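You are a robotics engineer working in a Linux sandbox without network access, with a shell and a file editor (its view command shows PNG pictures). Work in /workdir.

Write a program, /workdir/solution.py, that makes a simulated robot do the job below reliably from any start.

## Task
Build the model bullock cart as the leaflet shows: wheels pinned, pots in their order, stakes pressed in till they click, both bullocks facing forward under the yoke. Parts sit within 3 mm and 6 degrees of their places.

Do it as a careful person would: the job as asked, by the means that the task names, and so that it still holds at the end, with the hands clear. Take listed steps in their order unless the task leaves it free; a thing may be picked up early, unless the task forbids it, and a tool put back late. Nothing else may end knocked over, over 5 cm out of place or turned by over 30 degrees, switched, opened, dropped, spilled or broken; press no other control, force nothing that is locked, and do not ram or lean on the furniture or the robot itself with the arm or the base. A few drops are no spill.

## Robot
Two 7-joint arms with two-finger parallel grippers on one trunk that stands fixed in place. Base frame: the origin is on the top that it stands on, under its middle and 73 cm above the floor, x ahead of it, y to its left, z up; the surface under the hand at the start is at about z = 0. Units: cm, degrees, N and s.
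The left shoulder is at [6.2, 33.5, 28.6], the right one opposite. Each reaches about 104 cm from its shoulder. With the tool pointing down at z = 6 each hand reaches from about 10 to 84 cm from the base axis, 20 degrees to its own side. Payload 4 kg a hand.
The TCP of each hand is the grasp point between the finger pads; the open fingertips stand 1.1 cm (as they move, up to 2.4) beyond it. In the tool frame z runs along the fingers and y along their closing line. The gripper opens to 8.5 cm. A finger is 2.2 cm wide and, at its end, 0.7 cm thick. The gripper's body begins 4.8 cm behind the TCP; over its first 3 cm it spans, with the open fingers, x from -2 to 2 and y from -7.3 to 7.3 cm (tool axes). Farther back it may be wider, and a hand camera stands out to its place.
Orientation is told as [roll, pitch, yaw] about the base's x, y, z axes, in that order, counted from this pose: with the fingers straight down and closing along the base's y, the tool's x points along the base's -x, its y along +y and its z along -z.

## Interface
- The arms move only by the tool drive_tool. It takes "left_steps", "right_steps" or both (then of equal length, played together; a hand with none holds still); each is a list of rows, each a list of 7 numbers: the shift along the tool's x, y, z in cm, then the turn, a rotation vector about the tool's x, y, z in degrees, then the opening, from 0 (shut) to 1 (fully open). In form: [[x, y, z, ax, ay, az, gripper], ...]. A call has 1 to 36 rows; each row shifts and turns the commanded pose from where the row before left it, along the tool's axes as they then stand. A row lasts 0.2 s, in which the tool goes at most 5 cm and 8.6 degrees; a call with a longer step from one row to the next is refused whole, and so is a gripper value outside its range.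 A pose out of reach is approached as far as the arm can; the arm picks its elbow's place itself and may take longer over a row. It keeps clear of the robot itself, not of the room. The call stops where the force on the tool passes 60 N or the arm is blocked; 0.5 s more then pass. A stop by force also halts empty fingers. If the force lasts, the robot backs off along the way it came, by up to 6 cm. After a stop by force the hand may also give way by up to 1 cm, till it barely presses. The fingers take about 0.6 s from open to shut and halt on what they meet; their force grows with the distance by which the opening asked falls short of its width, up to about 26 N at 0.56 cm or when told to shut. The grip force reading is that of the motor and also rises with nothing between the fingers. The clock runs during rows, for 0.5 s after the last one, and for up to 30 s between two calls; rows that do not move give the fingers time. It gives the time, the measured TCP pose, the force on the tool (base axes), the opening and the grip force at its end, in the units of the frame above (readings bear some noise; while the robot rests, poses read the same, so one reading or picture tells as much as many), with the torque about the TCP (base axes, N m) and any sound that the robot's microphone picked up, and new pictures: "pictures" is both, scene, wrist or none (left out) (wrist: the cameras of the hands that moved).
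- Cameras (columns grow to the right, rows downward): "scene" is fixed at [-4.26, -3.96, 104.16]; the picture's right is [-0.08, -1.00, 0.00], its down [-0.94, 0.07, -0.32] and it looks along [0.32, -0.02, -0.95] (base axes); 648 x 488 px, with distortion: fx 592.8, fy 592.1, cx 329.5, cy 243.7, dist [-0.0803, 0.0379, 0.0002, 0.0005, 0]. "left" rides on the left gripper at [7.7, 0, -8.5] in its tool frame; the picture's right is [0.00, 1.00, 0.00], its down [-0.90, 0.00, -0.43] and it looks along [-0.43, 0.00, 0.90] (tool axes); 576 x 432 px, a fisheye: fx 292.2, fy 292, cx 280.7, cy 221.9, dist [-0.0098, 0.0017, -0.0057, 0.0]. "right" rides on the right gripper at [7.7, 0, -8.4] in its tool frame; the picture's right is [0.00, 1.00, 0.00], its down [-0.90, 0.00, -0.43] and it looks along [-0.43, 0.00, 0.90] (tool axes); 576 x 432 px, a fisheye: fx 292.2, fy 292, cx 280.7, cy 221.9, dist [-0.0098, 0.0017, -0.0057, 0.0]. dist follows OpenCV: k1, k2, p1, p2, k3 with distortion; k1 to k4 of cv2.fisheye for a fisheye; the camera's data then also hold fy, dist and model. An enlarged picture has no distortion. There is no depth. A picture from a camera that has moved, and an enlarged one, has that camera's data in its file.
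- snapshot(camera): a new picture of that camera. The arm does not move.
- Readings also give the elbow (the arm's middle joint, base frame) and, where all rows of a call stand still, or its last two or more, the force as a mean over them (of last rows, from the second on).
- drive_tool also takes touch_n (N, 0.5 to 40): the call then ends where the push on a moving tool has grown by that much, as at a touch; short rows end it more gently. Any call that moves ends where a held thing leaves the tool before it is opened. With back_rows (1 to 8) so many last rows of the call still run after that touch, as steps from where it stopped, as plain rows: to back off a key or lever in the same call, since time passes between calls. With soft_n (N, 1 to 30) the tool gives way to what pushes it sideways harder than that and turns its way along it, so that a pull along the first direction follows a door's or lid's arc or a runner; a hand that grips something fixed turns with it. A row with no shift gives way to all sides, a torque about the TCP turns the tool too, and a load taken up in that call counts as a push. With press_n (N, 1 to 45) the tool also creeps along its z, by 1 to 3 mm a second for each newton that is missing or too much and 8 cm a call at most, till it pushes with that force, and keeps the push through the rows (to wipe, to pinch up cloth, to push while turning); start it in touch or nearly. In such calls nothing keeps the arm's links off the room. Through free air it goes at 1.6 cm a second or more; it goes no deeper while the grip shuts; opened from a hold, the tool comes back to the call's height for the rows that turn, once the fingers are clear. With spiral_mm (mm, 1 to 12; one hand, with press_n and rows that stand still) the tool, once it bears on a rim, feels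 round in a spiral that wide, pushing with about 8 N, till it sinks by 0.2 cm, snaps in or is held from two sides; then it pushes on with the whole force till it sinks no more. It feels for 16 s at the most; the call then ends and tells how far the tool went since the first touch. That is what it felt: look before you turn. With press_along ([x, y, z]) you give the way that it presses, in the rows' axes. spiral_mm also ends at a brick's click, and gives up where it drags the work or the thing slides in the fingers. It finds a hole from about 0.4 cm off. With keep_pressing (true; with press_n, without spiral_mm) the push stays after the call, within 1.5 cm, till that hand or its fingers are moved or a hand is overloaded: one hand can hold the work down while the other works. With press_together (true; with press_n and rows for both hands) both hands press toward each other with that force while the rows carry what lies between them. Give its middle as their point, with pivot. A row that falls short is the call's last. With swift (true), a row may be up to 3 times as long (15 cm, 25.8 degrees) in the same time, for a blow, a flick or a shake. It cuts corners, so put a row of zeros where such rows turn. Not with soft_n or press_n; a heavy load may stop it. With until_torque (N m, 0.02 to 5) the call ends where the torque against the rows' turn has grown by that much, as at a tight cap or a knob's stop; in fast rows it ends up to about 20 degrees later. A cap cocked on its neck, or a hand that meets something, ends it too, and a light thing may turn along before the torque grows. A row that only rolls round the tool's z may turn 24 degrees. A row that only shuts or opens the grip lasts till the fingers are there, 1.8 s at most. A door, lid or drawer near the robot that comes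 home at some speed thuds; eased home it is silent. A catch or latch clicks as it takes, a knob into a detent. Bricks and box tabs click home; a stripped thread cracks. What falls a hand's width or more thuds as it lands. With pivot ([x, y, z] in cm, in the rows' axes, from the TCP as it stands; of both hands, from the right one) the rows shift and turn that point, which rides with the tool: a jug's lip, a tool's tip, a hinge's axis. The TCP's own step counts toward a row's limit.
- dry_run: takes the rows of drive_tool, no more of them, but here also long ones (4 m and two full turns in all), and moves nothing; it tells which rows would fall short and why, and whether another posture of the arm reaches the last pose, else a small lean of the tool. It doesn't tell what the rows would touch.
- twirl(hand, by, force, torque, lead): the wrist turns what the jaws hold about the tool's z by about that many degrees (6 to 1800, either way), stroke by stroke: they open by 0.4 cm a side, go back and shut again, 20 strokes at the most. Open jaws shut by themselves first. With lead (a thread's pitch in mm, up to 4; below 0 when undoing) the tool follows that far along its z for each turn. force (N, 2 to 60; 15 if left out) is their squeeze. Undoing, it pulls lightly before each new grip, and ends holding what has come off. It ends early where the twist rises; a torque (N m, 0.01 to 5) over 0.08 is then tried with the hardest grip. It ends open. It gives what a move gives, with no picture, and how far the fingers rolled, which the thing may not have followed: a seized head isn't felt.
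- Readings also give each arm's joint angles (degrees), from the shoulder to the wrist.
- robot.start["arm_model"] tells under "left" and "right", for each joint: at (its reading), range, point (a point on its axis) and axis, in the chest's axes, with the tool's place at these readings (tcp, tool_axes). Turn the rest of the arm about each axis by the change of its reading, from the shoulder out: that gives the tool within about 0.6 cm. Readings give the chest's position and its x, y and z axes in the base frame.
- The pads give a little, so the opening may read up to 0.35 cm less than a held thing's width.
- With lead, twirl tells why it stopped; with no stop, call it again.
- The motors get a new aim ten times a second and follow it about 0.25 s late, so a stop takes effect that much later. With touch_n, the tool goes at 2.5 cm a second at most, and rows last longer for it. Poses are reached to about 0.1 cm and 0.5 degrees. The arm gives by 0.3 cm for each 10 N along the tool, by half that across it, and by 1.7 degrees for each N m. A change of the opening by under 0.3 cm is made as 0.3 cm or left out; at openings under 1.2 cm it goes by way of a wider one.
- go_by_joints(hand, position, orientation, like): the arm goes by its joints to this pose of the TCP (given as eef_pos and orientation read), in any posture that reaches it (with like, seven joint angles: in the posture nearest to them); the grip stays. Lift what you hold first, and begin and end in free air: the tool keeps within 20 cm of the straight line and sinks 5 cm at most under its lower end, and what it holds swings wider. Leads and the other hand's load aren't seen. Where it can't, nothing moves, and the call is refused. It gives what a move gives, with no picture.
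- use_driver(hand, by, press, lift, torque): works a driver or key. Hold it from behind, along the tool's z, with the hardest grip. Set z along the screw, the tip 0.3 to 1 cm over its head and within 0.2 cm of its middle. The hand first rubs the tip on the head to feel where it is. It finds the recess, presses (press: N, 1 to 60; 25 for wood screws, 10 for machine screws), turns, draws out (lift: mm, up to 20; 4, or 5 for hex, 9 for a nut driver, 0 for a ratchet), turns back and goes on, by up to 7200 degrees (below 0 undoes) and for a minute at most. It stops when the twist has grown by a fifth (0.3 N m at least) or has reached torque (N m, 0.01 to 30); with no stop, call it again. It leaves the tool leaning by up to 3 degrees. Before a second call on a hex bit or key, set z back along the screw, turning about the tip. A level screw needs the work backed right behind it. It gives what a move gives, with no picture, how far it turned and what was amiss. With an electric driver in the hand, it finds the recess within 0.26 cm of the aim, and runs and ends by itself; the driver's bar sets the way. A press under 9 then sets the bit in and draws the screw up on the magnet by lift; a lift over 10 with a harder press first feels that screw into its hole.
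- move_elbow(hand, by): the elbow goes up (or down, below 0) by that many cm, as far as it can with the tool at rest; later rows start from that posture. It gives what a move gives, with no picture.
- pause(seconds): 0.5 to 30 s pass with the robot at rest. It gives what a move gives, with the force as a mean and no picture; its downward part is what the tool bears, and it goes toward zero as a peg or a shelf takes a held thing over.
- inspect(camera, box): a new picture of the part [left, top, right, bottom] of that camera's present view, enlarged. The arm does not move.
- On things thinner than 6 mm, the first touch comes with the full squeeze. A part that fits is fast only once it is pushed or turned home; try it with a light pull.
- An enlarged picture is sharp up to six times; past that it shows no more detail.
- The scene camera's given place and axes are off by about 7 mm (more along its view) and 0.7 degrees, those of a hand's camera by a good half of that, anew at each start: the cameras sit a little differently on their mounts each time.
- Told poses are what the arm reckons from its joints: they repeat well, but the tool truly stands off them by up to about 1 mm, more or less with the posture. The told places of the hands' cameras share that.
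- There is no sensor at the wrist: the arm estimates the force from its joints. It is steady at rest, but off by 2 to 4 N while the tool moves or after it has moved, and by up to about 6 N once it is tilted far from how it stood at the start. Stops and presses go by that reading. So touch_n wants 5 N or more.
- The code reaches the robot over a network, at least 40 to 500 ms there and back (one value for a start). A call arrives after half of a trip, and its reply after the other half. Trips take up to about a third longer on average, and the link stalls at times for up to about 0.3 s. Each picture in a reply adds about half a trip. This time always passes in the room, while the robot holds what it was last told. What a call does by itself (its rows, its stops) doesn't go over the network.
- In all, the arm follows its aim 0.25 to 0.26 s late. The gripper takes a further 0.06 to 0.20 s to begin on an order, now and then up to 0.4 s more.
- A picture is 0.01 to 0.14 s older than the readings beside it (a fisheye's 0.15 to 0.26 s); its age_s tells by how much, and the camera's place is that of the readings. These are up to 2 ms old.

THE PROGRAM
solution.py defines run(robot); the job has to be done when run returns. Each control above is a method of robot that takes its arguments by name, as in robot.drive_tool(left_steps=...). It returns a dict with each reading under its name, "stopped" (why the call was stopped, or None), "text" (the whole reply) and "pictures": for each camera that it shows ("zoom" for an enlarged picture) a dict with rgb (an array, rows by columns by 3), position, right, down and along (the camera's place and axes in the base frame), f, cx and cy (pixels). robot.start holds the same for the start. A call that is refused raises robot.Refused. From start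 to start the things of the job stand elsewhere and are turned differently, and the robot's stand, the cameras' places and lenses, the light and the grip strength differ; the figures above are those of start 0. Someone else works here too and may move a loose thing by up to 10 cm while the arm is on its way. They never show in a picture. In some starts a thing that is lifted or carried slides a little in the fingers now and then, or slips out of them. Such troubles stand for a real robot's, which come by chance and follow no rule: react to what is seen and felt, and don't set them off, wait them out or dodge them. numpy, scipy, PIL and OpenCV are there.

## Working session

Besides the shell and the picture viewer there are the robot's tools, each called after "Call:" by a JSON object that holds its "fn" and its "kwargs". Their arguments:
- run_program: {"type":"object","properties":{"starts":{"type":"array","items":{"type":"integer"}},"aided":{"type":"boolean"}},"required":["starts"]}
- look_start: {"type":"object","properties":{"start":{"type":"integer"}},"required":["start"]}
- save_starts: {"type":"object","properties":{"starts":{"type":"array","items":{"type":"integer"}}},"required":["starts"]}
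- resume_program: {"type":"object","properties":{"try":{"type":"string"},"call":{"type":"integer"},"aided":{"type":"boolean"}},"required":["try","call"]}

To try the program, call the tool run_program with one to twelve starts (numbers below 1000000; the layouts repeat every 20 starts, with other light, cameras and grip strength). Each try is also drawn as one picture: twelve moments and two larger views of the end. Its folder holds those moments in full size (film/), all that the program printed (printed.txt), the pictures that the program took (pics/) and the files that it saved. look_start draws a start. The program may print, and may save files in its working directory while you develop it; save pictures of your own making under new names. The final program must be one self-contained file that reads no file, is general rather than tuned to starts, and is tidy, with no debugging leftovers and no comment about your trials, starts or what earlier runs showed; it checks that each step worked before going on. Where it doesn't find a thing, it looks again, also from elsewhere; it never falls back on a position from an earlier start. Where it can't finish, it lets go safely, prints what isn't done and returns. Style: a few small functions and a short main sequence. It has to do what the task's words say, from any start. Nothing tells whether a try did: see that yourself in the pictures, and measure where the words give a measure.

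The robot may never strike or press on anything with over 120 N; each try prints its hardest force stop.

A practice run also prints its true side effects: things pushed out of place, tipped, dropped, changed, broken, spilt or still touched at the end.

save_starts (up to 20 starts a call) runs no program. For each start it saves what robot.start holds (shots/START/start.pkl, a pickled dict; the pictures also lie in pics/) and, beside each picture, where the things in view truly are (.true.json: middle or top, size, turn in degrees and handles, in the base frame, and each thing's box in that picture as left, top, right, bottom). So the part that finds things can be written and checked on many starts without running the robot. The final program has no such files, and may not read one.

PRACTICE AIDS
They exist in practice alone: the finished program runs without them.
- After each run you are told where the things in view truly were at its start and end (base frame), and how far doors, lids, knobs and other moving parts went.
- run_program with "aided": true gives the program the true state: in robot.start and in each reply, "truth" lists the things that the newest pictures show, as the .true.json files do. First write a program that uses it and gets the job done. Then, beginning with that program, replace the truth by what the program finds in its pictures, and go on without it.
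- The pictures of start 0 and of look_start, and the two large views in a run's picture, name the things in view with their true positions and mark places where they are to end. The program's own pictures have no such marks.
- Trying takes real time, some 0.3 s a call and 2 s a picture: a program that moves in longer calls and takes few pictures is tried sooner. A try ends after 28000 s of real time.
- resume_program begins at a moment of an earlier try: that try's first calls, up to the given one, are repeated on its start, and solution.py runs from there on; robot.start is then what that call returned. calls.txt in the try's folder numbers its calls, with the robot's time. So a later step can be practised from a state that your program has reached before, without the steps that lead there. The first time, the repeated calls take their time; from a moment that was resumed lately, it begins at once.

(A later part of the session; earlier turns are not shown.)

```bash
cd /workdir; cat src/e_view.py src/f_find.py src/g_arm.py
```

```text
# ---------------------------------------------------------------- pictures

class View:
    """One picture from a hand's camera, with the tool's pose and the jaws' width at that moment."""

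    def __init__(self, picture, tool, mount, width=0.0, tint=np.ones(3)):
        self.picture, self.tool, self.width, self.tint = picture, tool, width, tint
        self.pose = tool @ mount
        self.rgb = np.asarray(picture["rgb"], np.float32)
        self.focal = np.array([picture["f"], picture.get("fy", picture["f"])])
        self.centre = np.array([picture["cx"], picture["cy"]])
        self.bend = np.asarray(picture["dist"], float) if picture.get("model") == "fisheye" else None
        self.size = np.array(self.rgb.shape[1::-1])

    @cached_property
    def paints(self):
        """For each paint, how surely each pixel shows it; in place of "plain", whether the pixel shows anything."""
        shades = cv2.GaussianBlur(self.rgb, (0, 0), 0.8) / np.float32(self.tint) + 0.05
        chroma = np.log(shades[..., 0] / shades[..., 1]) + 1j * np.log(shades[..., 2] / shades[..., 1])
        hue, strength, lit = np.angle(chroma, deg=True), np.abs(chroma), np.clip(shades.max(2) / 0.15 - 1.7, 0, 1)
        maps = [lit * np.clip(2 - np.abs((hue - middle + 180) % 360 - 180) / tolerance * 1.4, 0, 1)
                * np.clip(strength / least * 1.5 - 1, 0, 1) for middle, tolerance, least in HUES.values()]
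        return np.float32([lit, *maps])

    def pixels(self, points):
        """Where points given in the camera's own frame appear."""
        if self.bend is None:
            return points[..., :2] / np.maximum(points[..., 2:], 1e-3) * self.focal + self.centre
        off_axis = np.maximum(np.hypot(points[..., 0], points[..., 1]), 1e-9)
        angle = np.minimum(np.arctan2(off_axis, points[..., 2]), 1.5)
        bent = angle * np.polyval([*self.bend[::-1], 1], angle ** 2)
        return points[..., :2] * (bent / off_axis)[..., None] * self.focal + self.centre

    def project(self, points):
        return self.pixels(placed(inverse(self.pose), points))

    def rays(self, pixels):
        flat = (np.asarray(pixels, float).reshape(-1, 2) - self.centre) / self.focal
        if self.bend is not None:
            flat = cv2.fisheye.undistortPoints(flat[:, None], np.eye(3), self.bend)[:, 0]
        return unit(np.c_[flat, np.ones(len(flat))]) @ self.pose[:3, :3].T

    def on_level(self, pixels, z):
        """The points at height z that the pixels show."""
        rays, eye = self.rays(pixels), self.pose[:3, 3]
        return eye + rays * (z - eye[2]) / np.minimum(rays[:, 2:], -1e-3)

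    def shows(self, pixels, margin=3):
        inside = ((pixels > margin) & (pixels < self.size - 1 - margin)).all(-1)
        return inside if self.bend is None else inside & (np.linalg.norm(pixels - self.centre, axis=-1) < 305)


def sample(image, pixels, border=cv2.BORDER_REPLICATE):
    """The image between its pixels; pixels has the shape (rows, columns, 2)."""
    return cv2.remap(image, np.asarray(pixels, np.float32), None, cv2.INTER_LINEAR, borderMode=border)


def hidden(points, eye, blocks):
    result = np.zeros(len(points), bool)
    sight = unit(points - eye)
    for block in blocks:
        offset = block.middle - eye
        near = np.flatnonzero(~result & (offset @ offset - (sight @ offset) ** 2 < block.radius ** 2))
        if len(near):
            result[near] = block.hides(points[near], eye)
    return result


class Outline:
    """The edge points of a shape that a view shows, with their pixels and the pixel directions across them."""

    def __init__(self, view, shape, pose, hiders=()):
        to_camera = inverse(view.pose) @ pose
        eye = inverse(to_camera)[:3, 3]
        sight = unit(eye - shape.points)
        facing_a, facing_b = (shape.side_a * sight).sum(1), (shape.side_b * sight).sum(1)
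        rim = facing_a * facing_b < 0
        crease = (np.minimum(facing_a, facing_b) > 0.15) & ((shape.side_a * shape.side_b).sum(1) < 0.6)
        keep = np.flatnonzero((rim | crease) & (np.abs((shape.tangents * sight).sum(1)) < 0.93))
        keep = keep[view.shows(view.pixels(placed(to_camera, shape.points[keep])))]
        outward = unit(shape.side_a[keep] + shape.side_b[keep])
        lifted = shape.points[keep] + 0.04 * outward
        own, covered = hidden(lifted, eye, shape.blocks), hidden(placed(pose, lifted), view.pose[:3, 3], hiders)
        self.covered = shape.weights[keep] @ (covered & ~own & rim[keep] & (shape.paints[keep] > 0))
        keep, lifted = keep[~own & ~covered], lifted[~own & ~covered]
        self.view, self.points, self.rim = view, shape.points[keep], rim[keep]
        self.paints, self.weights = shape.paints[keep], shape.weights[keep]
        local = placed(to_camera, self.points)
        self.pixels = view.pixels(local)
        self.along = unit(view.pixels(local + 0.02 * shape.tangents[keep] @ to_camera[:3, :3].T) - self.pixels)
        self.across = self.along[:, ::-1] * [1, -1]
        inward = ((view.pixels(placed(to_camera, lifted)) - self.pixels) * self.across).sum(1) < 0
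        self.across[inward] *= -1
        self.scale = view.focal[0] / np.linalg.norm(local, axis=1)

    def find_edges(self, reach):
        """For each point, the four clearest picture edges within reach (cm): their offsets (pixels) and clarity."""
        span = int(np.clip(reach * np.median(self.scale), 3, 40)) + 3
        offsets = np.arange(-span, span + 0.1, 0.5)
        line = self.pixels[:, None] + offsets[:, None] * self.across[:, None]
        colours = sum(sample(self.view.rgb, line + k * self.along[:, None]) for k in (-1.2, 0, 1.2)) / 3
        slope = np.linalg.norm(gaussian_filter1d(colours, 1.6, axis=1, order=1), axis=2) * 2
        before, here, after = slope[:, :-2], slope[:, 1:-1], slope[:, 2:]
        peaks = np.where((here >= before) & (here > after), here, 0)
        best = np.argsort(-peaks, axis=1)[:, :4]
        before, here, after, peaks = (np.take_along_axis(a, best, 1) for a in (before, here, after, peaks))
        self.found = offsets[1:-1][best] + 0.25 * (before - after) / np.minimum(before - 2 * here + after, -1e-6)
        self.clarity = peaks ** 2 / (peaks ** 2 + 6.0 ** 2 + (0.4 * peaks[:, :1]) ** 2)

    def contrast(self):
        """For each point of the painted silhouette, how well its paint fills the inside and stops at the edge."""
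        chosen = np.flatnonzero(self.rim & (self.paints > 0))
        step = self.across[chosen] * np.maximum(0.2 * self.scale[chosen, None], 2)
        columns, rows = np.clip(self.pixels[chosen] + [-step, step], 0, self.view.size - 1).round().astype(int).T
        inside, outside = self.view.paints[self.paints[chosen, None], rows, columns].T
        return inside * (1 - 0.7 * outside), self.weights[chosen]

    def offsets(self, to_camera):
        """How far the points move across their edges when the shape stands at to_camera instead."""
        return ((self.view.pixels(placed(to_camera, self.points)) - self.pixels) * self.across).sum(1)

    def pull(self, offsets, slack):
        """The gap to the likeliest picture edge for each point, and how far it can be trusted."""
        gaps = self.found - offsets[:, None]
        width = np.hypot(slack * self.scale, 0.6)[:, None]
        likely = self.clarity * np.exp(-0.5 * (gaps / width) ** 2)
        best = likely.argmax(1)[:, None]
        return np.take_along_axis(gaps, best, 1)[:, 0], np.take_along_axis(likely, best, 1)[:, 0]


def align(sights, relate, leeway, reach=0.25):
    """Finds the numbers x, each within about its leeway of zero, that lay shapes onto their pictures' edges.

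    sights lists (view, shape, hiders); relate(x) gives for each the poses (of the camera, of the shape).
    Returns x and the share of edge points that agree."""
    leeway = np.asarray(leeway, float)
    x, agreement = np.zeros(len(leeway)), 0.0
    probes = np.vstack([np.zeros(len(x)), 1e-3 * np.eye(len(x))])
    for slack in (reach, reach / 2, min(reach / 4, 0.06), 0.025):
        outlines, used = [], []
        for k, ((view, shape, hiders), (camera, pose)) in enumerate(zip(sights, relate(x))):
            outline = Outline(view, shape, view.pose @ inverse(camera) @ pose, hiders)
            if len(outline.points) > 3:
                outline.find_edges(2 * slack)
                outlines.append(outline)
                used.append(k)
        if not outlines:
            return x, 0.0
        moves = np.array([np.concatenate([o.offsets(inverse(pairs[k][0]) @ pairs[k][1]) for o, k in zip(outlines, used)])
                          for pairs in map(relate, x + probes)])
        slopes, start = (moves[1:] - moves[0]).T / 1e-3, x
        weights = np.concatenate([o.weights for o in outlines])
        noise = np.concatenate([np.hypot(0.04 * o.scale, 0.8) for o in outlines])
        ends = np.cumsum([len(o.points) for o in outlines])[:-1]
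        for width in slack * np.array([1, 1, 0.8, 0.8, 0.6, 0.6]):
            pulls = [o.pull(part, width) for o, part in zip(outlines, np.split(slopes @ (x - start), ends))]
            gaps, trust = (np.concatenate(column) for column in zip(*pulls))
            weighted = slopes.T * (weights * trust / noise ** 2)
            information = weighted @ slopes + np.diag(leeway ** -2)
            x = x + np.linalg.solve(information, weighted @ gaps - x / leeway ** 2)
        agreement = weights @ np.minimum(trust / 0.4, 1) / weights.sum()
    return x, agreement


# ---------------------------------------------------------------- finding things

CELL, BORDER = 0.3, 110
FLOOR_PLAN = np.stack(np.meshgrid(np.arange(2, 68, CELL), np.arange(-70, 58, CELL), indexing="ij"), -1)
SURE, FOUND, STILL_THERE = 0.5, 0.17, 0.1               # the least marks: for large things, for parts, for a second look
# Leeways: how far a fit may shift a thing along x, y, z and turn it about them.
AT_REST, TUMBLED = (0.5, 0.5, 0.003, 0.2, 0.2, 8), (0.7, 0.7, 0.7, 15, 15, 12)
ON_TABLE, SEATED, TOPPLED = (0.4, 0.4, 0.03, 0.15, 0.15, 2), (0.1, 0.1, 0.05, 3, 3, 3), (0.15, 0.15, 0.05, 15, 15, 3)
UNMOVED, SLID, OFFERED = (0.1, 0.02, 0.004, 0.3, 0.1, 0.3), (0.3, 0.02, 0.3, 0.7, 6, 0.7), (0.15, 0.15, 0.15, 2, 2, 2)


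def hiders_for(view, blocks):
    return blocks + [block.at(view.tool) for block in gripper_shape(round(view.width, 1)).blocks]


def likeness(sights, poses):
    """How well a shape's paints fill its silhouette in its views, from 0 to 1."""
    if not sights[0][1].paints.any():
        return 1.0
    outlines = [Outline(view, shape, pose, hiders) for (view, shape, hiders), pose in zip(sights, poses)]
    marks, weights = (np.concatenate(column) for column in zip(*(outline.contrast() for outline in outlines)))
    return marks @ weights / (weights.sum() + 0.25 * sum(outline.covered for outline in outlines) + 3)


def fit(views, thing, blocks, leeway=AT_REST, reach=0.4):
    """Lays a thing's edges onto the views. Returns a mark from 0 to 1, and the thing where it fits."""
    sights = [(view, thing.shape, hiders_for(view, blocks)) for view in views]
    step, agreement = align(sights, lambda x: [(view.pose, nudged(thing.pose, x)) for view in views], leeway, reach)
    step[3:] -= thing.kind.round * thing.pose[:3, 2] * (thing.pose[:3, 2] @ step[3:])
    pose = nudged(thing.pose, step)
    return agreement ** 2 * likeness(sights, [pose] * len(views)) ** 0.5, replace(thing, pose=pose)


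def refit(views, thing, blocks, leeway):
    """The better of a near and a wide fit, for a thing that should be about where it was."""
    return max((fit(views, thing, blocks, leeway, reach) for reach in (0.15, 0.35)), key=lambda pair: pair[0])


def overlaps(thing, blocks):
    return inside(thing.coat[:, :3], blocks).mean() > 0.25


def apart_by(thing, other):
    """How far the outline of one thing strays from that of another."""
    points = thing.kind.shape.points
    return cdist(placed(thing.pose, points[::5]), placed(other.pose, points)).min(1).max()


class Survey:
    """The paints that several views show, gathered level by level over the table; known things are left out."""

    def __init__(self, views, known=()):
        self.views, self.masks = views, [np.ones(view.rgb.shape[:2], np.uint8) for view in views]
        for (view, mask), thing in itertools.product(zip(views, self.masks), known):
            outline = cv2.convexHull(np.int32(view.project(placed(thing.pose, thing.kind.shape.points))))
            cv2.polylines(cv2.fillConvexPoly(mask, outline, 0), [outline], True, 0, 5)
        self.pixels, self.layer = lru_cache(1)(self.pixels), lru_cache(150)(self.layer)

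    def pixels(self, level):
        points = np.dstack([FLOOR_PLAN, np.full(FLOOR_PLAN.shape[:2], level * CELL)])
        return [np.float32(view.project(points)) for view in self.views]

    def layer(self, paint, level):
        painted, seen = (sum(sample(view.paints[k] * mask, pixels, cv2.BORDER_CONSTANT)
                             for view, mask, pixels in zip(self.views, self.masks, self.pixels(level))) for k in (paint, 0))
        return np.pad(cv2.GaussianBlur(painted / (seen + 0.5), (0, 0), 0.6), BORDER)

    def hints(self, thing):
        """The likeliest places and headings for a thing that rests as this one does, each with a mark."""
        coat = thing.coat[np.argsort(thing.coat[:, 2])]
        middle = np.r_[(coat.min(0) + coat.max(0))[:2] / 2, 0]
        spread = np.linalg.norm(coat[:, :2] - middle[:2], axis=1).max()
        upright = thing.kind.round and abs(thing.pose[2, 2]) > 0.99
        headings = [0] if upright else np.linspace(0, 360, 2 * int(np.clip(6 * spread, 12, 60)), endpoint=False)
        layers = [self.layer(int(paint), round(z / CELL)) for z, paint in coat[:, 2:4]]
        rows, columns = FLOOR_PLAN.shape[:2]
        marks = np.zeros((len(headings), rows, columns), np.float32)
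        for total, heading in zip(marks, headings):
            cells = np.round(placed(turn(Z, heading), coat[:, :3] - middle)[:, :2] / CELL).astype(int) + BORDER
            for layer, (i, j), weight in zip(layers, cells, coat[:, 4]):
                cv2.scaleAdd(layer[i:i + rows, j:j + columns], weight, total, total)
        peaks = np.argwhere((marks > 0.2) & (marks == maximum_filter(marks, (5, 7, 7), mode="wrap")))
        return [(marks[h, i, j],
                 replace(thing, pose=shift(*FLOOR_PLAN[i, j]) @ turn(Z, headings[h]) @ shift(*-middle) @ thing.pose))
                for h, i, j in peaks[np.argsort(-marks[tuple(peaks.T)])[:60]]]

    def likeliest(self, rests, count, blocks):
        hints = sorted((hint for rest in rests for hint in self.hints(rest)), key=lambda hint: -hint[0])
        return list(itertools.islice((thing for _, thing in hints if not overlaps(thing, blocks)), count))

    def find(self, rest, count, blocks, least=FOUND):
        """Up to so many things that rest as this one does and stand clear of the blocks."""
        fits = [fit(self.views, hint, blocks) for hint in self.likeliest([rest], 6 * count + 2, blocks)]
        things = []
        for mark, thing in sorted(fits, key=lambda pair: -pair[0]):
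            if mark > least and len(things) < count and not overlaps(thing, blocks):
                things.append(thing)
                blocks = blocks + thing.blocks
        return things

    def find_stray(self, kind, blocks):
        """The best fit of a thing that lies or leans on the blocks in any way, or None; and how many views agree."""
        def plausible(mark, thing):
            touches = clearance(placed(thing.pose, kind.shape.points), 0.3, blocks) < 0
            return mark > FOUND and touches and not overlaps(thing, blocks)

        hints = self.likeliest(kind.rests(), 30, blocks)
        lying, leaning = ([pair for pair in (fit(self.views, hint, blocks, *freedom) for hint in hints) if plausible(*pair)]
                          for freedom in ((AT_REST, 0.4), (TUMBLED, 0.6)))
        fits = lying + [(mark / 1.3, thing) for mark, thing in leaning if all(apart_by(thing, flat) > 0.4 for _, flat in lying)]
        if not fits:
            return hints[0] if hints else None, 0
        thing = max(fits, key=lambda pair: pair[0])[1]
        return thing, sum(fit([view], thing, blocks, SEATED, 0.15)[0] > FOUND for view in self.views)


def read_pot_order(view, leaflet):
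    """The pots' paints from rear to front in the leaflet's plan, where they show as discs in line with the pole."""
    step, pitch = 0.1, 18
    sheet = np.stack(np.meshgrid(np.arange(1.5, 10, step), np.arange(-20, 20, step), [0], indexing="ij"), -1)[:, :, 0]
    pixels = view.project(placed(leaflet.pose @ LEAFLET_SLOPE, sheet))
    shown = {paint: cv2.GaussianBlur(sample(view.paints[PAINTS.index(paint)], pixels, cv2.BORDER_CONSTANT), (0, 0), blur)
             for paint, blur in (*((paint, 3) for paint in POTS), ("green", 1))}
    marks = {order: max(np.min([np.roll(shown[paint], way * pitch * k, 1) for k, paint in enumerate((*order, "green"))],
                               axis=0).max() for way in SIDES) for order in itertools.permutations(POTS)}
    best, second = sorted(marks, key=marks.get, reverse=True)[:2]
    return best if marks[best] > 0.15 + 2 * marks[second] else None


# ---------------------------------------------------------------- the arms

MOUNT = frame((7.7, 0, -8.45), np.array([[0, 1, 0], [-0.903, 0, -0.4296], [-0.4296, 0, 0.903]]).T)
FULL_WIDTH = 8.5


class Arm:
    """The chain of one arm's joints, to tell what it can reach and in what posture."""

    def __init__(self, start, side):
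        model = start["arm_model"][side]
        self.chest = frame(start["chest position"], np.array(start["chest axes"]).T)
        self.at, self.points, self.axes = np.array(model["at"]), np.array(model["point"]), unit(np.array(model["axis"]))
        self.tool = frame(model["tcp"], Rotation.from_matrix(np.array(model["tool_axes"]).T).as_matrix())
        self.low, self.high = np.array(model["range"]).T + np.array([[7, 7, 7, 18, 7, 7, 7], [-7, -7, -7, -4, -7, -7, -7]])
        self.shoulder = placed(self.chest, self.points[1])
        self.wrist_length = np.linalg.norm(self.points[5] - model["tcp"])

    def forward(self, angles):
        """The tool's pose, and how it moves for a degree of each joint."""
        pose, points, axes = self.chest, [], []
        turns = Rotation.from_rotvec(self.axes * (angles - self.at)[:, None], degrees=True).as_matrix()
        for point, axis, turned in zip(self.points, self.axes, turns):
            points.append(placed(pose, point))
            axes.append(pose[:3, :3] @ axis)
            pose = pose @ frame(point - turned @ point, turned)
        pose = pose @ self.tool
        return pose, np.vstack([np.radians(np.cross(axes, pose[:3, 3] - points)).T, np.transpose(axes)])

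    def reach(self, tool):
        """The way from the shoulder to the wrist at this pose of the tool."""
        return tool[:3, 3] - self.wrist_length * tool[:3, 2] - self.shoulder

    def posture(self, goal):
        """Joint angles with the elbow up that reach the goal, or None."""
        reach = self.reach(goal)
        if not 25.5 < np.linalg.norm(reach) < 72.5:
            return None
        heading = np.degrees(np.arctan2(reach[1], reach[0])) * np.sign(self.axes[0, 2])
        angles = np.array([heading, 20.0, 0, 110, 0, 50, 0])
        for count in range(60):
            pose, jacobian = self.forward(angles)
            error = step_between(pose, goal)
            if count > 8 and np.abs(error).max() < 0.1:
                return angles
            free = np.ones(7)
            for _ in range(2):
                solver = np.linalg.pinv(jacobian * free, 1e-3)
                settle = np.array([0, 0, -0.5 * angles[2], 0, 0, 0, 0]) * free * (count < 30)
                change = solver @ error + settle - solver @ (jacobian @ settle)
                free = 1.0 - (((angles <= self.low) & (change < 0)) | ((angles >= self.high) & (change > 0)))
            angles = angles + change * min(1, 25 / max(np.abs(change).max(), 1e-9))
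            if count < 12:
                angles[6] = (angles[6] + 180) % 360 - 180
            angles = np.clip(angles, self.low, self.high) if count >= 12 else angles
            if count == 8 and ((angles < self.low) | (angles > self.high)).any():
                angles[6] = np.clip(angles[6], self.low[6], self.high[6])
        return None


class Hand:
    """One arm with its gripper and camera. Both hands share the latest readings."""

    def __init__(self, robot, side, readings):
        self.robot, self.side, self.readings = robot, side, readings
        self.arm, self.sign = Arm(robot.start, side), 1 if side == "left" else -1
        self.mount, self.tint = MOUNT, np.ones(3)
        self.opening, self.heard = FULL_WIDTH, ""
        self.load, self.span = None, 0.0                # the held thing, placed in the tool's frame, and its width
        self.goal, self.mishaps = None, []              # where it was last sent, and where something went wrong
        self.border = 0.0                               # the y at which its own side of the table ends

    @property
    def pose(self):
        axes = Rotation.from_euler("xyz", self.readings[self.side + "_orientation"], degrees=True).as_matrix()
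        return frame(self.readings[self.side + "_eef_pos"], axes) @ FINGERS_DOWN

    @property
    def width(self):
        return self.readings[self.side + "_width"]

    @property
    def angles(self):
        return np.array(self.readings[self.side + "_joint angles"])

    @property
    def push(self):
        """How hard the tool bears down."""
        return self.readings[self.side + "_ft_force"][2]

    @property
    def held(self):
        return replace(self.load, pose=self.pose @ self.load.pose)

    @property
    def blocks(self):
        return hand_blocks(self.pose, self.width) + (self.held.blocks if self.load else [])

    def order(self, control, **arguments):
        """Calls a control and makes sure that a held thing is still there. Returns why it was stopped, if so."""
        try:
            reply = getattr(self.robot, control)(**arguments)
        except self.robot.Refused as refusal:
            raise Trouble(f"the {self.side} arm refused a move: {refusal}") from None
        self.readings.update(reply)
        self.heard += " ".join(line for line in reply["text"].splitlines() if line.startswith("heard"))
        if self.load and self.width < max(self.span - 0.5, self.span / 2):
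            name = self.load.kind.name
            self.load, self.span = self.load if self.width > 0.2 else None, self.width
            raise Trouble(f"the {name} slipped from the {self.side} hand's grip")
        return reply["stopped"]

    def follow(self, poses, **options):
        """Drives through the poses, one a row. Returns whether a touch that was asked for ended it."""
        rows = [[*map(float, step_between(np.eye(4), inverse(last) @ pose)), float(min(self.opening / FULL_WIDTH, 1))]
                for last, pose in zip([self.pose] + poses, poses)]
        for first in range(0, len(rows), 36):
            stopped = self.order("drive_tool", **{self.side + "_steps": rows[first:first + 36]}, **options)
            if stopped and not options:
                raise Trouble(f"the {self.side} hand was stopped: {stopped}")
            if stopped:
                return True
        return False

    def move(self, *goals, stride=3.0, **options):
        """Drives in straight lines through the goals, by stride cm a row at most."""
        poses = []
        for last, goal in zip((self.pose, *goals), goals):
            step = step_between(last, goal)
            count = int(max(np.linalg.norm(step[:3]) / stride, np.linalg.norm(step[3:]) / 7.5)) + 1
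            poses += [nudged(last, step * (k + 1) / count) for k in range(count)]
        return self.follow(poses, **options)

    def swing(self, goal):
        """Goes to the goal by the joints, into the posture with the elbow up."""
        orientation = Rotation.from_matrix((goal @ FINGERS_DOWN)[:3, :3]).as_euler("xyz", degrees=True)
        self.order("go_by_joints", hand=self.side, position=goal[:3, 3].tolist(), orientation=orientation.tolist(),
                   like=self.arm.posture(goal).tolist())

    def raise_elbow(self):
        """Brings the elbow back up between shoulder and wrist if it has drifted aside."""
        aside = unit(np.cross(self.arm.reach(self.pose), Z))
        if abs(aside @ (self.readings[self.side + "_elbow"] - self.arm.shoulder)) > 8:
            self.order("move_elbow", hand=self.side, by=30)

    def open_to(self, width):
        self.opening = width
        self.follow([self.pose])

    def look(self, points=None):
        """A picture from the hand's camera: all that it sees, or enlarged around the points."""
        if points is None:
            picture = self.robot.snapshot(camera=self.side)["pictures"][self.side]
        else:
            whole = View(self.robot.start["pictures"][self.side], self.pose, self.mount)
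            pixels = whole.project(points)
            half = np.clip(np.ptp(pixels, axis=0).max() / 2 + 12, 48, 200)
            middle = np.clip((pixels.min(0) + pixels.max(0)) / 2, half, whole.size - half)
            part = np.r_[middle - half, middle + half].astype(int).tolist()
            picture = self.robot.inspect(camera=self.side, box=part)["pictures"]["zoom"]
        return View(picture, self.pose, self.mount, self.width, self.tint)
```

```bash
cd /workdir; cat src/h_plan.py src/i_site.py
```

```text
# ---------------------------------------------------------------- planning

ROOM = [column(5, 0, top).at(shift(x, y)) for x, y, top in ((6.2, 33.5, 35), (6.2, -33.5, 35), (0, 0, 100))]
ROOM += box((-20, 120), (-99, 99), (-5, 0)).blocks
PLAY, RELEASE = 1.3, 0.8                                # how much wider than a thing the jaws open to take and to leave it
NOTHING = np.zeros((0, 3))


@dataclass(eq=False)
class Grip:
    """A way to hold a thing."""
    pose: np.ndarray                                    # of the tool, in the thing's frame
    width: float
    price: float = 0.0
    slant: bool = False                                 # whether the hand comes in along its fingers, not from above

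    def backed(self, tool, gap):
        return tool @ shift(z=-gap) if self.slant else shift(z=gap) @ tool

    def turned(self, twin):
        return replace(self, pose=twin @ self.pose)


@dataclass
class Way:
    """A hand and a grip for a task, with the price of using them."""
    price: float = np.inf
    hand: Hand = None
    grip: Grip = None


def cheapest(ways):
    return min(ways, key=lambda way: way.price, default=Way())


@lru_cache(None)
def hand_points(width):
    """Points all over the hand at this opening, and the room that each of them wants."""
    blocks = hand_blocks(np.eye(4), width)
    points = [block.corners for block in blocks]
    for block in blocks:
        for a, b in itertools.combinations(block.corners, 2):
            points.append(np.linspace(a, b, int(np.linalg.norm(b - a) / 0.3) + 2))
    points = np.vstack(points)
    behind = fingertip_z(width) - points[:, 2]
    cell = np.select([behind < 4, behind < 11], [0.45, 1.0], 2.5)[:, None]
    keep = np.unique(np.c_[np.floor(points / cell), cell], axis=0, return_index=True)[1]
    return points[keep], 0.08 + 0.06 * behind[keep]


def hand_clearance(tool, width, blocks):
    points, wants = hand_points(round(width, 1))
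    return clearance(placed(tool, points), wants, blocks)


def strain(hand, tool):
    """A rough price of a tool pose: for its tilt, its reach, a camera facing the shoulder, and mishaps nearby."""
    outward = hand.arm.reach(tool)
    reach = np.linalg.norm(outward)
    twist = angle_between(tool[:3, 0] * [1, 1, 0], outward * [1, 1, 0])
    excess = np.array([(29 - reach) / 3, (reach - 55) / 20, ((hand.border - tool[1, 3]) * hand.sign - 14) / 9]).clip(0)
    mishaps = sum(alike(tool, pose, 6) for pose in hand.mishaps)
    return (angle_between(tool[:3, 2], -Z) / 35) ** 2 + (twist / 170) ** 4 + excess @ excess + mishaps


def stance(hand, tools, stations, blocks):
    """The price and the index of the best of these tool poses, or (inf, None).

    stations(tool) lists where the hand must be free: (pose, opening, points that its camera should see from there).
    The arm must reach the first and the last."""
    best = (np.inf, None)
    for price, k in sorted((strain(hand, tool), k) for k, tool in enumerate(tools)):
        if price >= min(best[0], 9):
            break
        stops, spare = stations(tools[k]), 1.0
        for pose, width, _ in stops:
            spare = min(spare, hand_clearance(pose, width, blocks)) if spare > 0 else spare
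        if spare > 0:
            price += 3 * max(0.2 - spare, 0) + 2.5 * sum(hidden(watched, (pose @ hand.mount)[:3, 3], blocks).mean()
                                                         for pose, _, watched in stops if len(watched))
            if price < best[0] and all(hand.arm.posture(stops[end][0]) is not None for end in (0, -1)):
                best = (price, k)
    return best


@lru_cache
def grips(kind, rescue=False):
    """The grips that suit a kind of thing, cheapest first."""
    found = []
    leans = range(-180, 180, 15) if rescue else range(-60, 61, 15)
    for (rank, (place, width)), side, lean, bite, aside in itertools.product(
            enumerate(kind.rescues if rescue else kind.pinches), (0,) if kind.round else (0, 180), leans,
            (1.0, 0.7, 0.45), (0, -0.65, 0.65)):
        pose = place @ turn(Z, side) @ turn(Y, lean) @ shift(aside, 0, bite - fingertip_z(width))
        price = 0.6 * (1 - bite + abs(aside)) + (0.5 * rank if rescue else 0.7 * rank + (lean / 60) ** 2)
        repeats = kind.round and lean and abs(pose[2, 1]) > 0.99
        if not repeats and hand_clearance(pose, width + RELEASE, kind.shape.blocks) > 0:
            found.append(Grip(pose, width, price, rescue))
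    return sorted(found, key=lambda grip: grip.price)


def taking(hand, thing, grip, blocks, twins=None):
    """The best way to take a thing with this grip or one of its twins."""
    coat, twins = thing.coat[::3, :3], twins or thing.kind.twins

    def stations(tool):
        return [(tool, grip.width + PLAY, NOTHING), (tool, grip.width + RELEASE, NOTHING),
                (grip.backed(tool, 2), grip.width + PLAY, NOTHING), (grip.backed(tool, 5), grip.width + PLAY, coat)]

    price, k = stance(hand, [thing.pose @ twin @ grip.pose for twin in twins], stations,
                      blocks + thing.extra.at(thing.pose).blocks)
    return Way(price + grip.price, hand, grip.turned(twins[k or 0]))


def setting(hand, kind, home, grip, blocks):
    """The best way to bring a thing that is held with this grip to its home pose; the grip comes back as a twin."""
    start, coat = shift(*home[:3, 2] * (kind.entry + 0.5)), placed(home, kind.coat[::3, :3])
    free = coat[~inside(coat, blocks)]

    def stations(tool):
        return [(tool, grip.width, NOTHING), (tool, grip.width + RELEASE, free),
                (shift(z=3) @ tool, grip.width + RELEASE, NOTHING), ((tool + start @ tool) / 2, grip.width, NOTHING),
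                (shift(z=4) @ start @ tool, grip.width, NOTHING), (start @ tool, grip.width, placed(start, free))]

    price, k = stance(hand, [home @ twin @ grip.pose for twin in kind.twins], stations, blocks)
    return Way(price, hand, grip.turned(kind.twins[k or 0]))


def direct_way(hands, thing, home, blocks):
    """The cheapest way to bring a thing home in one grip."""
    best = Way()
    for grip, hand in itertools.product(grips(thing.kind), hands):
        if grip.price + 0.3 < best.price:
            way = taking(hand, thing, grip, blocks)
            if way.price < best.price:
                way.price += setting(hand, thing.kind, home, grip, blocks).price
                best = cheapest([best, way])
    return best


def apart(held, grip):
    """Whether one hand can come in with the grip while the other holds the thing, and that one then draw back."""
    return 40 < angle_between(held.pose[:3, 2], grip.pose[:3, 2]) < 140 and all(
        hand_clearance(mover.pose @ shift(z=-gap), mover.width + play, hand_blocks(other.pose, other.width)) > 0.05
        for mover, other, play in ((grip, held, PLAY), (held, grip, RELEASE)) for gap in (0, 2.5))


def meetings(giver, held, grip):
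    """Poses of a thing at which the hand that holds it and the one that takes it slant down from their own sides."""
    down, across = (unit(held.pose[:3, 2] + sign * grip.pose[:3, 2]) for sign in (1, -1))
    axes = np.array([giver.sign * X, -giver.sign * Y, -Z]).T @ np.array([np.cross(across, down), across, down])
    return [shift(x, 0, z) @ turn(Z, heading) @ frame(axes=axes)
            for z in (17, 22, 28) for x in (26, 32) for heading in (0, -20, 20)]


def handover(giver, taker, kind, held, home, blocks):
    """How the other hand can take a held thing over and bring it home: its way, and the thing's pose meanwhile."""
    best, place = Way(), None
    for grip in grips(kind):
        if grip.price >= best.price - 4:
            break
        twins = [twin for twin in kind.twins[::1 + 2 * kind.round] if apart(held, grip.turned(twin))]
        price = setting(taker, kind, home, grip, blocks).price if twins else np.inf
        options = [(strain(giver, pose @ held.pose) + strain(taker, pose @ twin @ grip.pose) + pose[2, 3] / 30, pose, twin)
                   for twin in twins if price < np.inf for pose in meetings(giver, held, grip.turned(twin))]
        for _, pose, twin in sorted(options, key=lambda option: option[0])[:12]:
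            tool = pose @ held.pose
            way = taking(taker, Thing(kind, pose), replace(grip, slant=True), blocks + hand_blocks(tool, held.width), [twin])
            way.price += price + stance(giver, [tool], lambda at: [(at @ shift(z=-gap), held.width + RELEASE, NOTHING)
                                                                   for gap in (0, 5)], blocks)[0]
            if way.price < best.price:
                best, place = way, pose
    return best, place


def rescue_way(hands, thing, home, blocks):
    """The cheapest way to lift a thing so that the other hand can take it over and bring it home. Failing that,
    and at a high price, a way to lift it at all. In a tight spot the fingers may brush past what stands there."""
    kind, tried = thing.kind, []
    for near in (blocks, [block.slimmed(0.25) for block in blocks]):
        ways = [taking(hand, thing, grip, near) for grip in grips(kind, True) + grips(kind) for hand in hands]
        if cheapest(ways).price < 5:
            break
    for way in sorted((way for way in ways if way.price < np.inf), key=lambda way: way.price):
        if not any(other.hand is way.hand and alike(other.grip.pose, way.grip.pose, 0.7) for other in tried):
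            tried.append(way)
            if handover(way.hand, hands[way.hand is hands[0]], kind, way.grip, home, blocks)[1] is not None:
                return way
    return cheapest(replace(way, price=way.price + 6) for way in tried)


def route(hand, goal, blocks, floor):
    """Poses from over the hand to over the goal: the joints turn evenly, and all stays clear and above the floor."""
    posture = hand.arm.posture(goal)
    if posture is None:
        raise NoWay(f"the {hand.side} hand cannot reach {goal[:3, 3].round(1)}")
    distance = np.linalg.norm(goal[:3, 3] - hand.pose[:3, 3])
    shares = np.linspace(0, 1, int(max(np.abs(posture - hand.angles).max() / 7, distance / 2.4)) + 2)
    path = [hand.arm.forward(hand.angles + (posture - hand.angles) * share)[0] for share in shares]
    first, last = step_between(path[0], hand.pose), step_between(path[-1], goal)
    path = [nudged(pose, first + (last - first) * share) for pose, share in zip(path, shares)]
    points = np.vstack([hand_points(round(width, 1))[0] for width in (hand.width, hand.span if hand.load else hand.opening)]
                       + [placed(hand.load.pose, hand.load.kind.shape.points[::5]) if hand.load else NOTHING])

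    def lift_for(cloud):
        for room, lift in itertools.product((1.2, 0.1), max(floor - cloud[:, 2].min(), 0) + np.arange(0, 26, 1.0)):
            if clearance(cloud + lift * Z, room, blocks) > 0:
                return lift
        raise NoWay(f"the {hand.side} hand has no free way to {goal[:3, 3].round(1)}")

    lifts = [lift_for(placed(pose, points)) for pose in path]
    return [shift(z=lift) @ pose for lift, pose in zip(maximum_filter(lifts, 5), path)]


# ---------------------------------------------------------------- the work place

def downward(x, y, z, heading=0.0):
    return shift(x, y, z) @ turn(Z, heading) @ FINGERS_DOWN


class Site:
    """The two hands, and what is known of the things around them."""

    def __init__(self, robot):
        readings = dict(robot.start)
        self.hands = [Hand(robot, side, readings) for side in ("left", "right")]
        self.busy = None                                # the hand that is out over the work
        self.cart = self.leaflet = None
        self.fixed, self.loose, self.built = list(ROOM), [], []
        self.unsure, self.lost_at = False, self.middle  # whether something has just gone wrong, and where

    @property
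    def middle(self):
        return placed(self.cart.pose, (8.5, 0, 0)) if self.cart else np.array([30.0, 0, 0])

    def blocks(self, *but):
        things = [thing for thing in (self.cart, self.leaflet, *self.loose) if thing and thing not in but]
        return self.fixed + [block for thing in things for block in thing.blocks]

    def other(self, hand):
        return self.hands[hand is self.hands[0]]

    def home(self, seat):
        return self.cart.pose @ seat.pose

    def gap(self, seat, thing):
        """How far a thing stands out of this seat; infinite if it is not in it."""
        x, y, z = (inverse(self.home(seat)) @ thing.pose)[:3, 3]
        return z if thing.kind is seat.kind and np.hypot(x, y) < 0.6 and -0.5 < z < seat.kind.entry + 0.5 else np.inf

    def model(self, seats):
        """The cart with the parts of these seats on it."""
        parts = (seat.kind.shape.plain(0.5 if seat.kind is STAKE else 0.2).at(seat.pose) for seat in seats)
        return replace(self.cart, extra=together(parts))

    def record(self, seats):
        self.built, self.cart = seats, self.model(seats)

    def hover(self, hand, goal):
        """Takes the hand to a safe height over the goal, with the other hand out of the way."""
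        if self.busy not in (None, hand):
            self.park(self.busy)
        self.busy, hand.goal = hand, goal
        path = route(hand, goal, self.blocks() + self.other(hand).blocks, 4 if hand.load else 10.5)
        hand.move(path[0])
        hand.raise_elbow()
        hand.move(*path[1:])

    def go(self, hand, goal):
        self.hover(hand, goal)
        hand.move(goal)

    def park(self, hand):
        self.hover(hand, downward(29, hand.border + 38 * hand.sign, 45, 180))
        self.busy = None

    def pick(self, hands, tools, stations):
        """The hand that can best take one of these tool poses, and that pose."""
        options = [(*stance(hand, tools, stations, self.blocks()), hand) for hand in hands]
        _, k, hand = min(options, key=lambda option: option[0] + 0.7 * (option[2] is not self.busy))
        if k is None:
            raise NoWay(f"no hand has room at {tools[0][:3, 3].round(1)}")
        return hand, tools[k]

    def view_from(self, hands, tools, watched=NOTHING):
        """A picture from the best of these tool poses, in a list that is empty if no hand can get there."""
        try:
            hand, tool = self.pick(hands, tools, lambda at: [(at, FULL_WIDTH, watched)])
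            hand.opening = hand.opening if hand.load else FULL_WIDTH
            self.go(hand, tool)
        except NoWay:
            return []
        return [hand.look()]

    def views_of(self, point, headings=(0, 120, 240), hands=None):
        """Pictures of a place from several sides."""
        return [view for heading in headings for view in self.view_from(hands or self.hands, [
            shift(*point) @ turn(Z, heading + aside) @ turn(Y, lean) @ downward(-3, 0, distance)
            for distance in (16, 23) for aside in (0, -30, 30) for lean in (0, -20, 20)], np.array([point]))]

    def first_look(self):
        """Finds the cart and the leaflet from high above, and each camera's colour cast from the bare wood."""
        carts, leaflets = [], []
        for x, spread in ((38, 26), (30, 18), (42, 34), (46, 18)):
            for hand in self.hands:
                hand.move(shift(z=max(34 - hand.pose[2, 3], 0)) @ hand.pose)
                hand.swing(shift(x, spread * hand.sign - 8, 35) @ turn(Y, 14) @ FINGERS_DOWN)
                view = hand.look()
                hand.tint = view.tint = np.median(view.rgb[30:230, 130:450], axis=(0, 1))
                carts += Survey([view]).find(CART.rests()[0], 1, [], SURE)
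                leaflets += Survey([view]).find(LEAFLET.rests()[0], 1, [], SURE)
            if carts and leaflets:
                self.cart, self.leaflet = carts[0], leaflets[0]
                self.hands[0].border = self.hands[1].border = self.middle[1]
                return
        raise Trouble("the cart and its leaflet are not both in sight")

    def calibrate(self, hand):
        """Finds how the camera sits on the hand, from the finger pads and three views of the cart."""
        x, y = self.cart.pose[:2, 3]
        views = [view for dx, dy, heading in ((-5, 0, 180), (0, 5, 90), (3, 0, 0))
                 for view in self.view_from([hand], [downward(x + dx, y + dy, z, heading) for z in (20, 26)])]
        sights = [(view, CART.shape, hiders_for(view, [])) for view in views] + [(views[0], gripper_shape(hand.width), [])]

        def relate(x):
            mount, cart = nudged(hand.mount, x[:6]), nudged(self.cart.pose, x[6:12])
            tools = [nudged(view.tool, error) for view, error in zip(views, x[12:].reshape(-1, 6))]
            return [(tool @ mount, cart) for tool in tools] + [(mount, np.eye(4))]

        leeway, guess = [0.4] * 6 + [1, 1, 0.01, 0.1, 0.1, 3] + [0.045] * 6 * len(views), self.cart.pose
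        for widest in (1.2, 2.0, 0.8, 1.6, 3.0):
            hand.mount = MOUNT
            for count, reach in ((len(views), widest), (len(views), 0.6), (len(sights), 0.25)):
                x, agreement = align(sights[:count], relate, leeway, reach)
                hand.mount, self.cart.pose = nudged(hand.mount, x[:6]), nudged(self.cart.pose, x[6:12])
            if agreement > 0.75 and np.abs(x[12:]).max() < 0.15:
                return [View(view.picture, view.tool, hand.mount, view.width, view.tint) for view in views]
            if agreement < 0.5:
                self.cart.pose = guess
        raise Trouble(f"the {hand.side} camera could not be calibrated")

    def take_stock(self, views):
        """Finds the loose parts, their racks, and the trays on either side of the cart."""
        x, y, _ = self.middle
        for hand, (dx, dy) in itertools.product(self.hands[::-1], ((-5, 22), (3, 30), (-5, 38))):
            views += self.view_from([hand], [downward(x + dx, y + hand.sign * dy, 24, h) for h in range(0, 360, 45)])
        survey = Survey(views)
        self.leaflet, = survey.find(LEAFLET.rests()[0], 1, [], SURE) or [self.leaflet]
        for kind, count in KIT.items():
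            self.loose += survey.find(kind.rests()[0], count, self.blocks())
        racks = [thing.extra.at(thing.pose).corners() for thing in self.loose if thing.extra.blocks]
        self.fixed += [Block(np.vstack([near for near in racks if np.abs(near.mean(0) - rack.mean(0)).max() < 5
                                        and abs(near.max(0)[2] - rack.max(0)[2]) < 0.2])) for rack in racks]
        for side in SIDES:
            points = [placed(thing.pose, thing.shape.corners()) for thing in self.loose if (thing.pose[1, 3] - y) * side > 0]
            if len(points) > 4:
                middle, size, heading = cv2.minAreaRect(np.float32(np.vstack(points)[:, :2]))
                guess = Thing(TRAY, shift(*middle) @ turn(Z, heading + 90 * (size[0] < size[1])))
                tray = fit(views, guess, self.blocks())[1]
                bound = box((-20, 120), (-5, 5), (0, 100)).at(shift(y=tray.pose[1, 3] + 29 * side))
                self.fixed += tray.blocks + bound.blocks

    def read_leaflet(self):
        """The order of the pots, from rear to front."""
        for y, heading in ((-7, 0), (-7, 40), (7, 0), (0, -40)):
            for view in self.views_of(placed(self.leaflet.pose @ LEAFLET_SLOPE, (5, y, 0.2)), [heading]):
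                if order := read_pot_order(view, self.leaflet):
                    return order
        raise Trouble("the order of the pots cannot be read from the leaflet")

    def check_cart(self, views, hiders=()):
        """Fits the cart to these views anew. Returns whether it was seen about where it stood."""
        x, y = self.cart.pose[:2, 3]
        heading = np.degrees(np.arctan2(self.cart.pose[1, 0], self.cart.pose[0, 0]))
        level = replace(self.cart, pose=shift(x, y) @ turn(Z, heading))
        mark, cart = fit(views, level, self.blocks(self.cart) + list(hiders), ON_TABLE, 0.3)
        self.cart = cart if mark > 0.23 else self.cart
        return mark > 0.23

    def find_cart(self, hands):
        """Looks at the cart from all sides, and searches for it if it has been moved. Returns the views."""
        views = []
        for x in (0, 15):
            views += self.views_of(placed(self.cart.pose, (x, 0, DECK_Z)), hands=hands)
        if not self.check_cart(views):
            self.cart, = Survey(views).find(replace(self.cart, pose=np.eye(4)), 1, []) or [self.cart]
            if not self.check_cart(views):
                raise Trouble("the cart is not in sight")
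        return views

    def review(self, seat=None):
        """Looks the model over: strikes from the record each part that is not seen in its place, and notes a part
        that stands in the seat which was to be filled next, however deep."""
        views = self.find_cart(self.hands)

        def sight(seat, gap=0.0):
            blocks = self.blocks(self.cart) + self.model([other for other in self.built if other is not seat]).blocks
            return fit(views, Thing(seat.kind, self.home(seat) @ shift(z=gap), stray=True), blocks, SEATED, 0.3)

        self.record([seat for seat in self.built if sight(seat)[0] > STILL_THERE])
        if seat:
            self.loose = [thing for thing in self.loose if self.gap(seat, thing) == np.inf]
            mark, part = max((sight(seat, gap) for gap in np.arange(0, seat.kind.entry + 0.1, 0.25)), key=lambda pair: pair[0])
            self.loose += [part] * bool(mark > FOUND)

    def seek(self, kind, near):
        """Searches for a stray part: around the place where it was last, then all over the table."""
        known = [self.leaflet, *self.loose] + [Thing(seat.kind, self.home(seat)) for seat in self.built]
        spots = [np.array([x, self.middle[1] + y]) for x in (19, 39) for y in range(-40, 41, 20)]
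        for spot in [near[:2]] + sorted(spots, key=lambda spot: np.linalg.norm(spot - near[:2])):
            views = []
            for heading in (0, 60, 0):
                views = views[-3:] + self.views_of((*spot, 2), heading + np.array([0, 120, 240]))
                thing, agreeing = Survey(views, known).find_stray(kind, self.blocks()) if views else (None, 0)
                if thing is None:
                    break
                spot, before = thing.coat[:, :2].mean(0), spot
                if agreeing > 1 and np.linalg.norm(spot - before) < 5:
                    return replace(thing, stray=True)
        raise Trouble(f"a {kind.name} is nowhere to be seen")

    def open_spots(self):
        """Points on the table or in a tray that have much room around them."""
        x, y, _ = self.middle
        spots = np.array(list(itertools.product(np.arange(12, x + 12, 2), y + np.arange(-38, 39, 2), [1.0])))
        walls = [block for block in self.blocks() if block.corners[:, 2].max() > 1]
        room = np.min([block.distance(spots) for block in walls], axis=0)
        spots[:, 2] = TRAY_Z * inside(spots * [1, 1, 0.3], self.fixed)
        return spots[room > min(0.8 * room.max(), 5.5)]
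```

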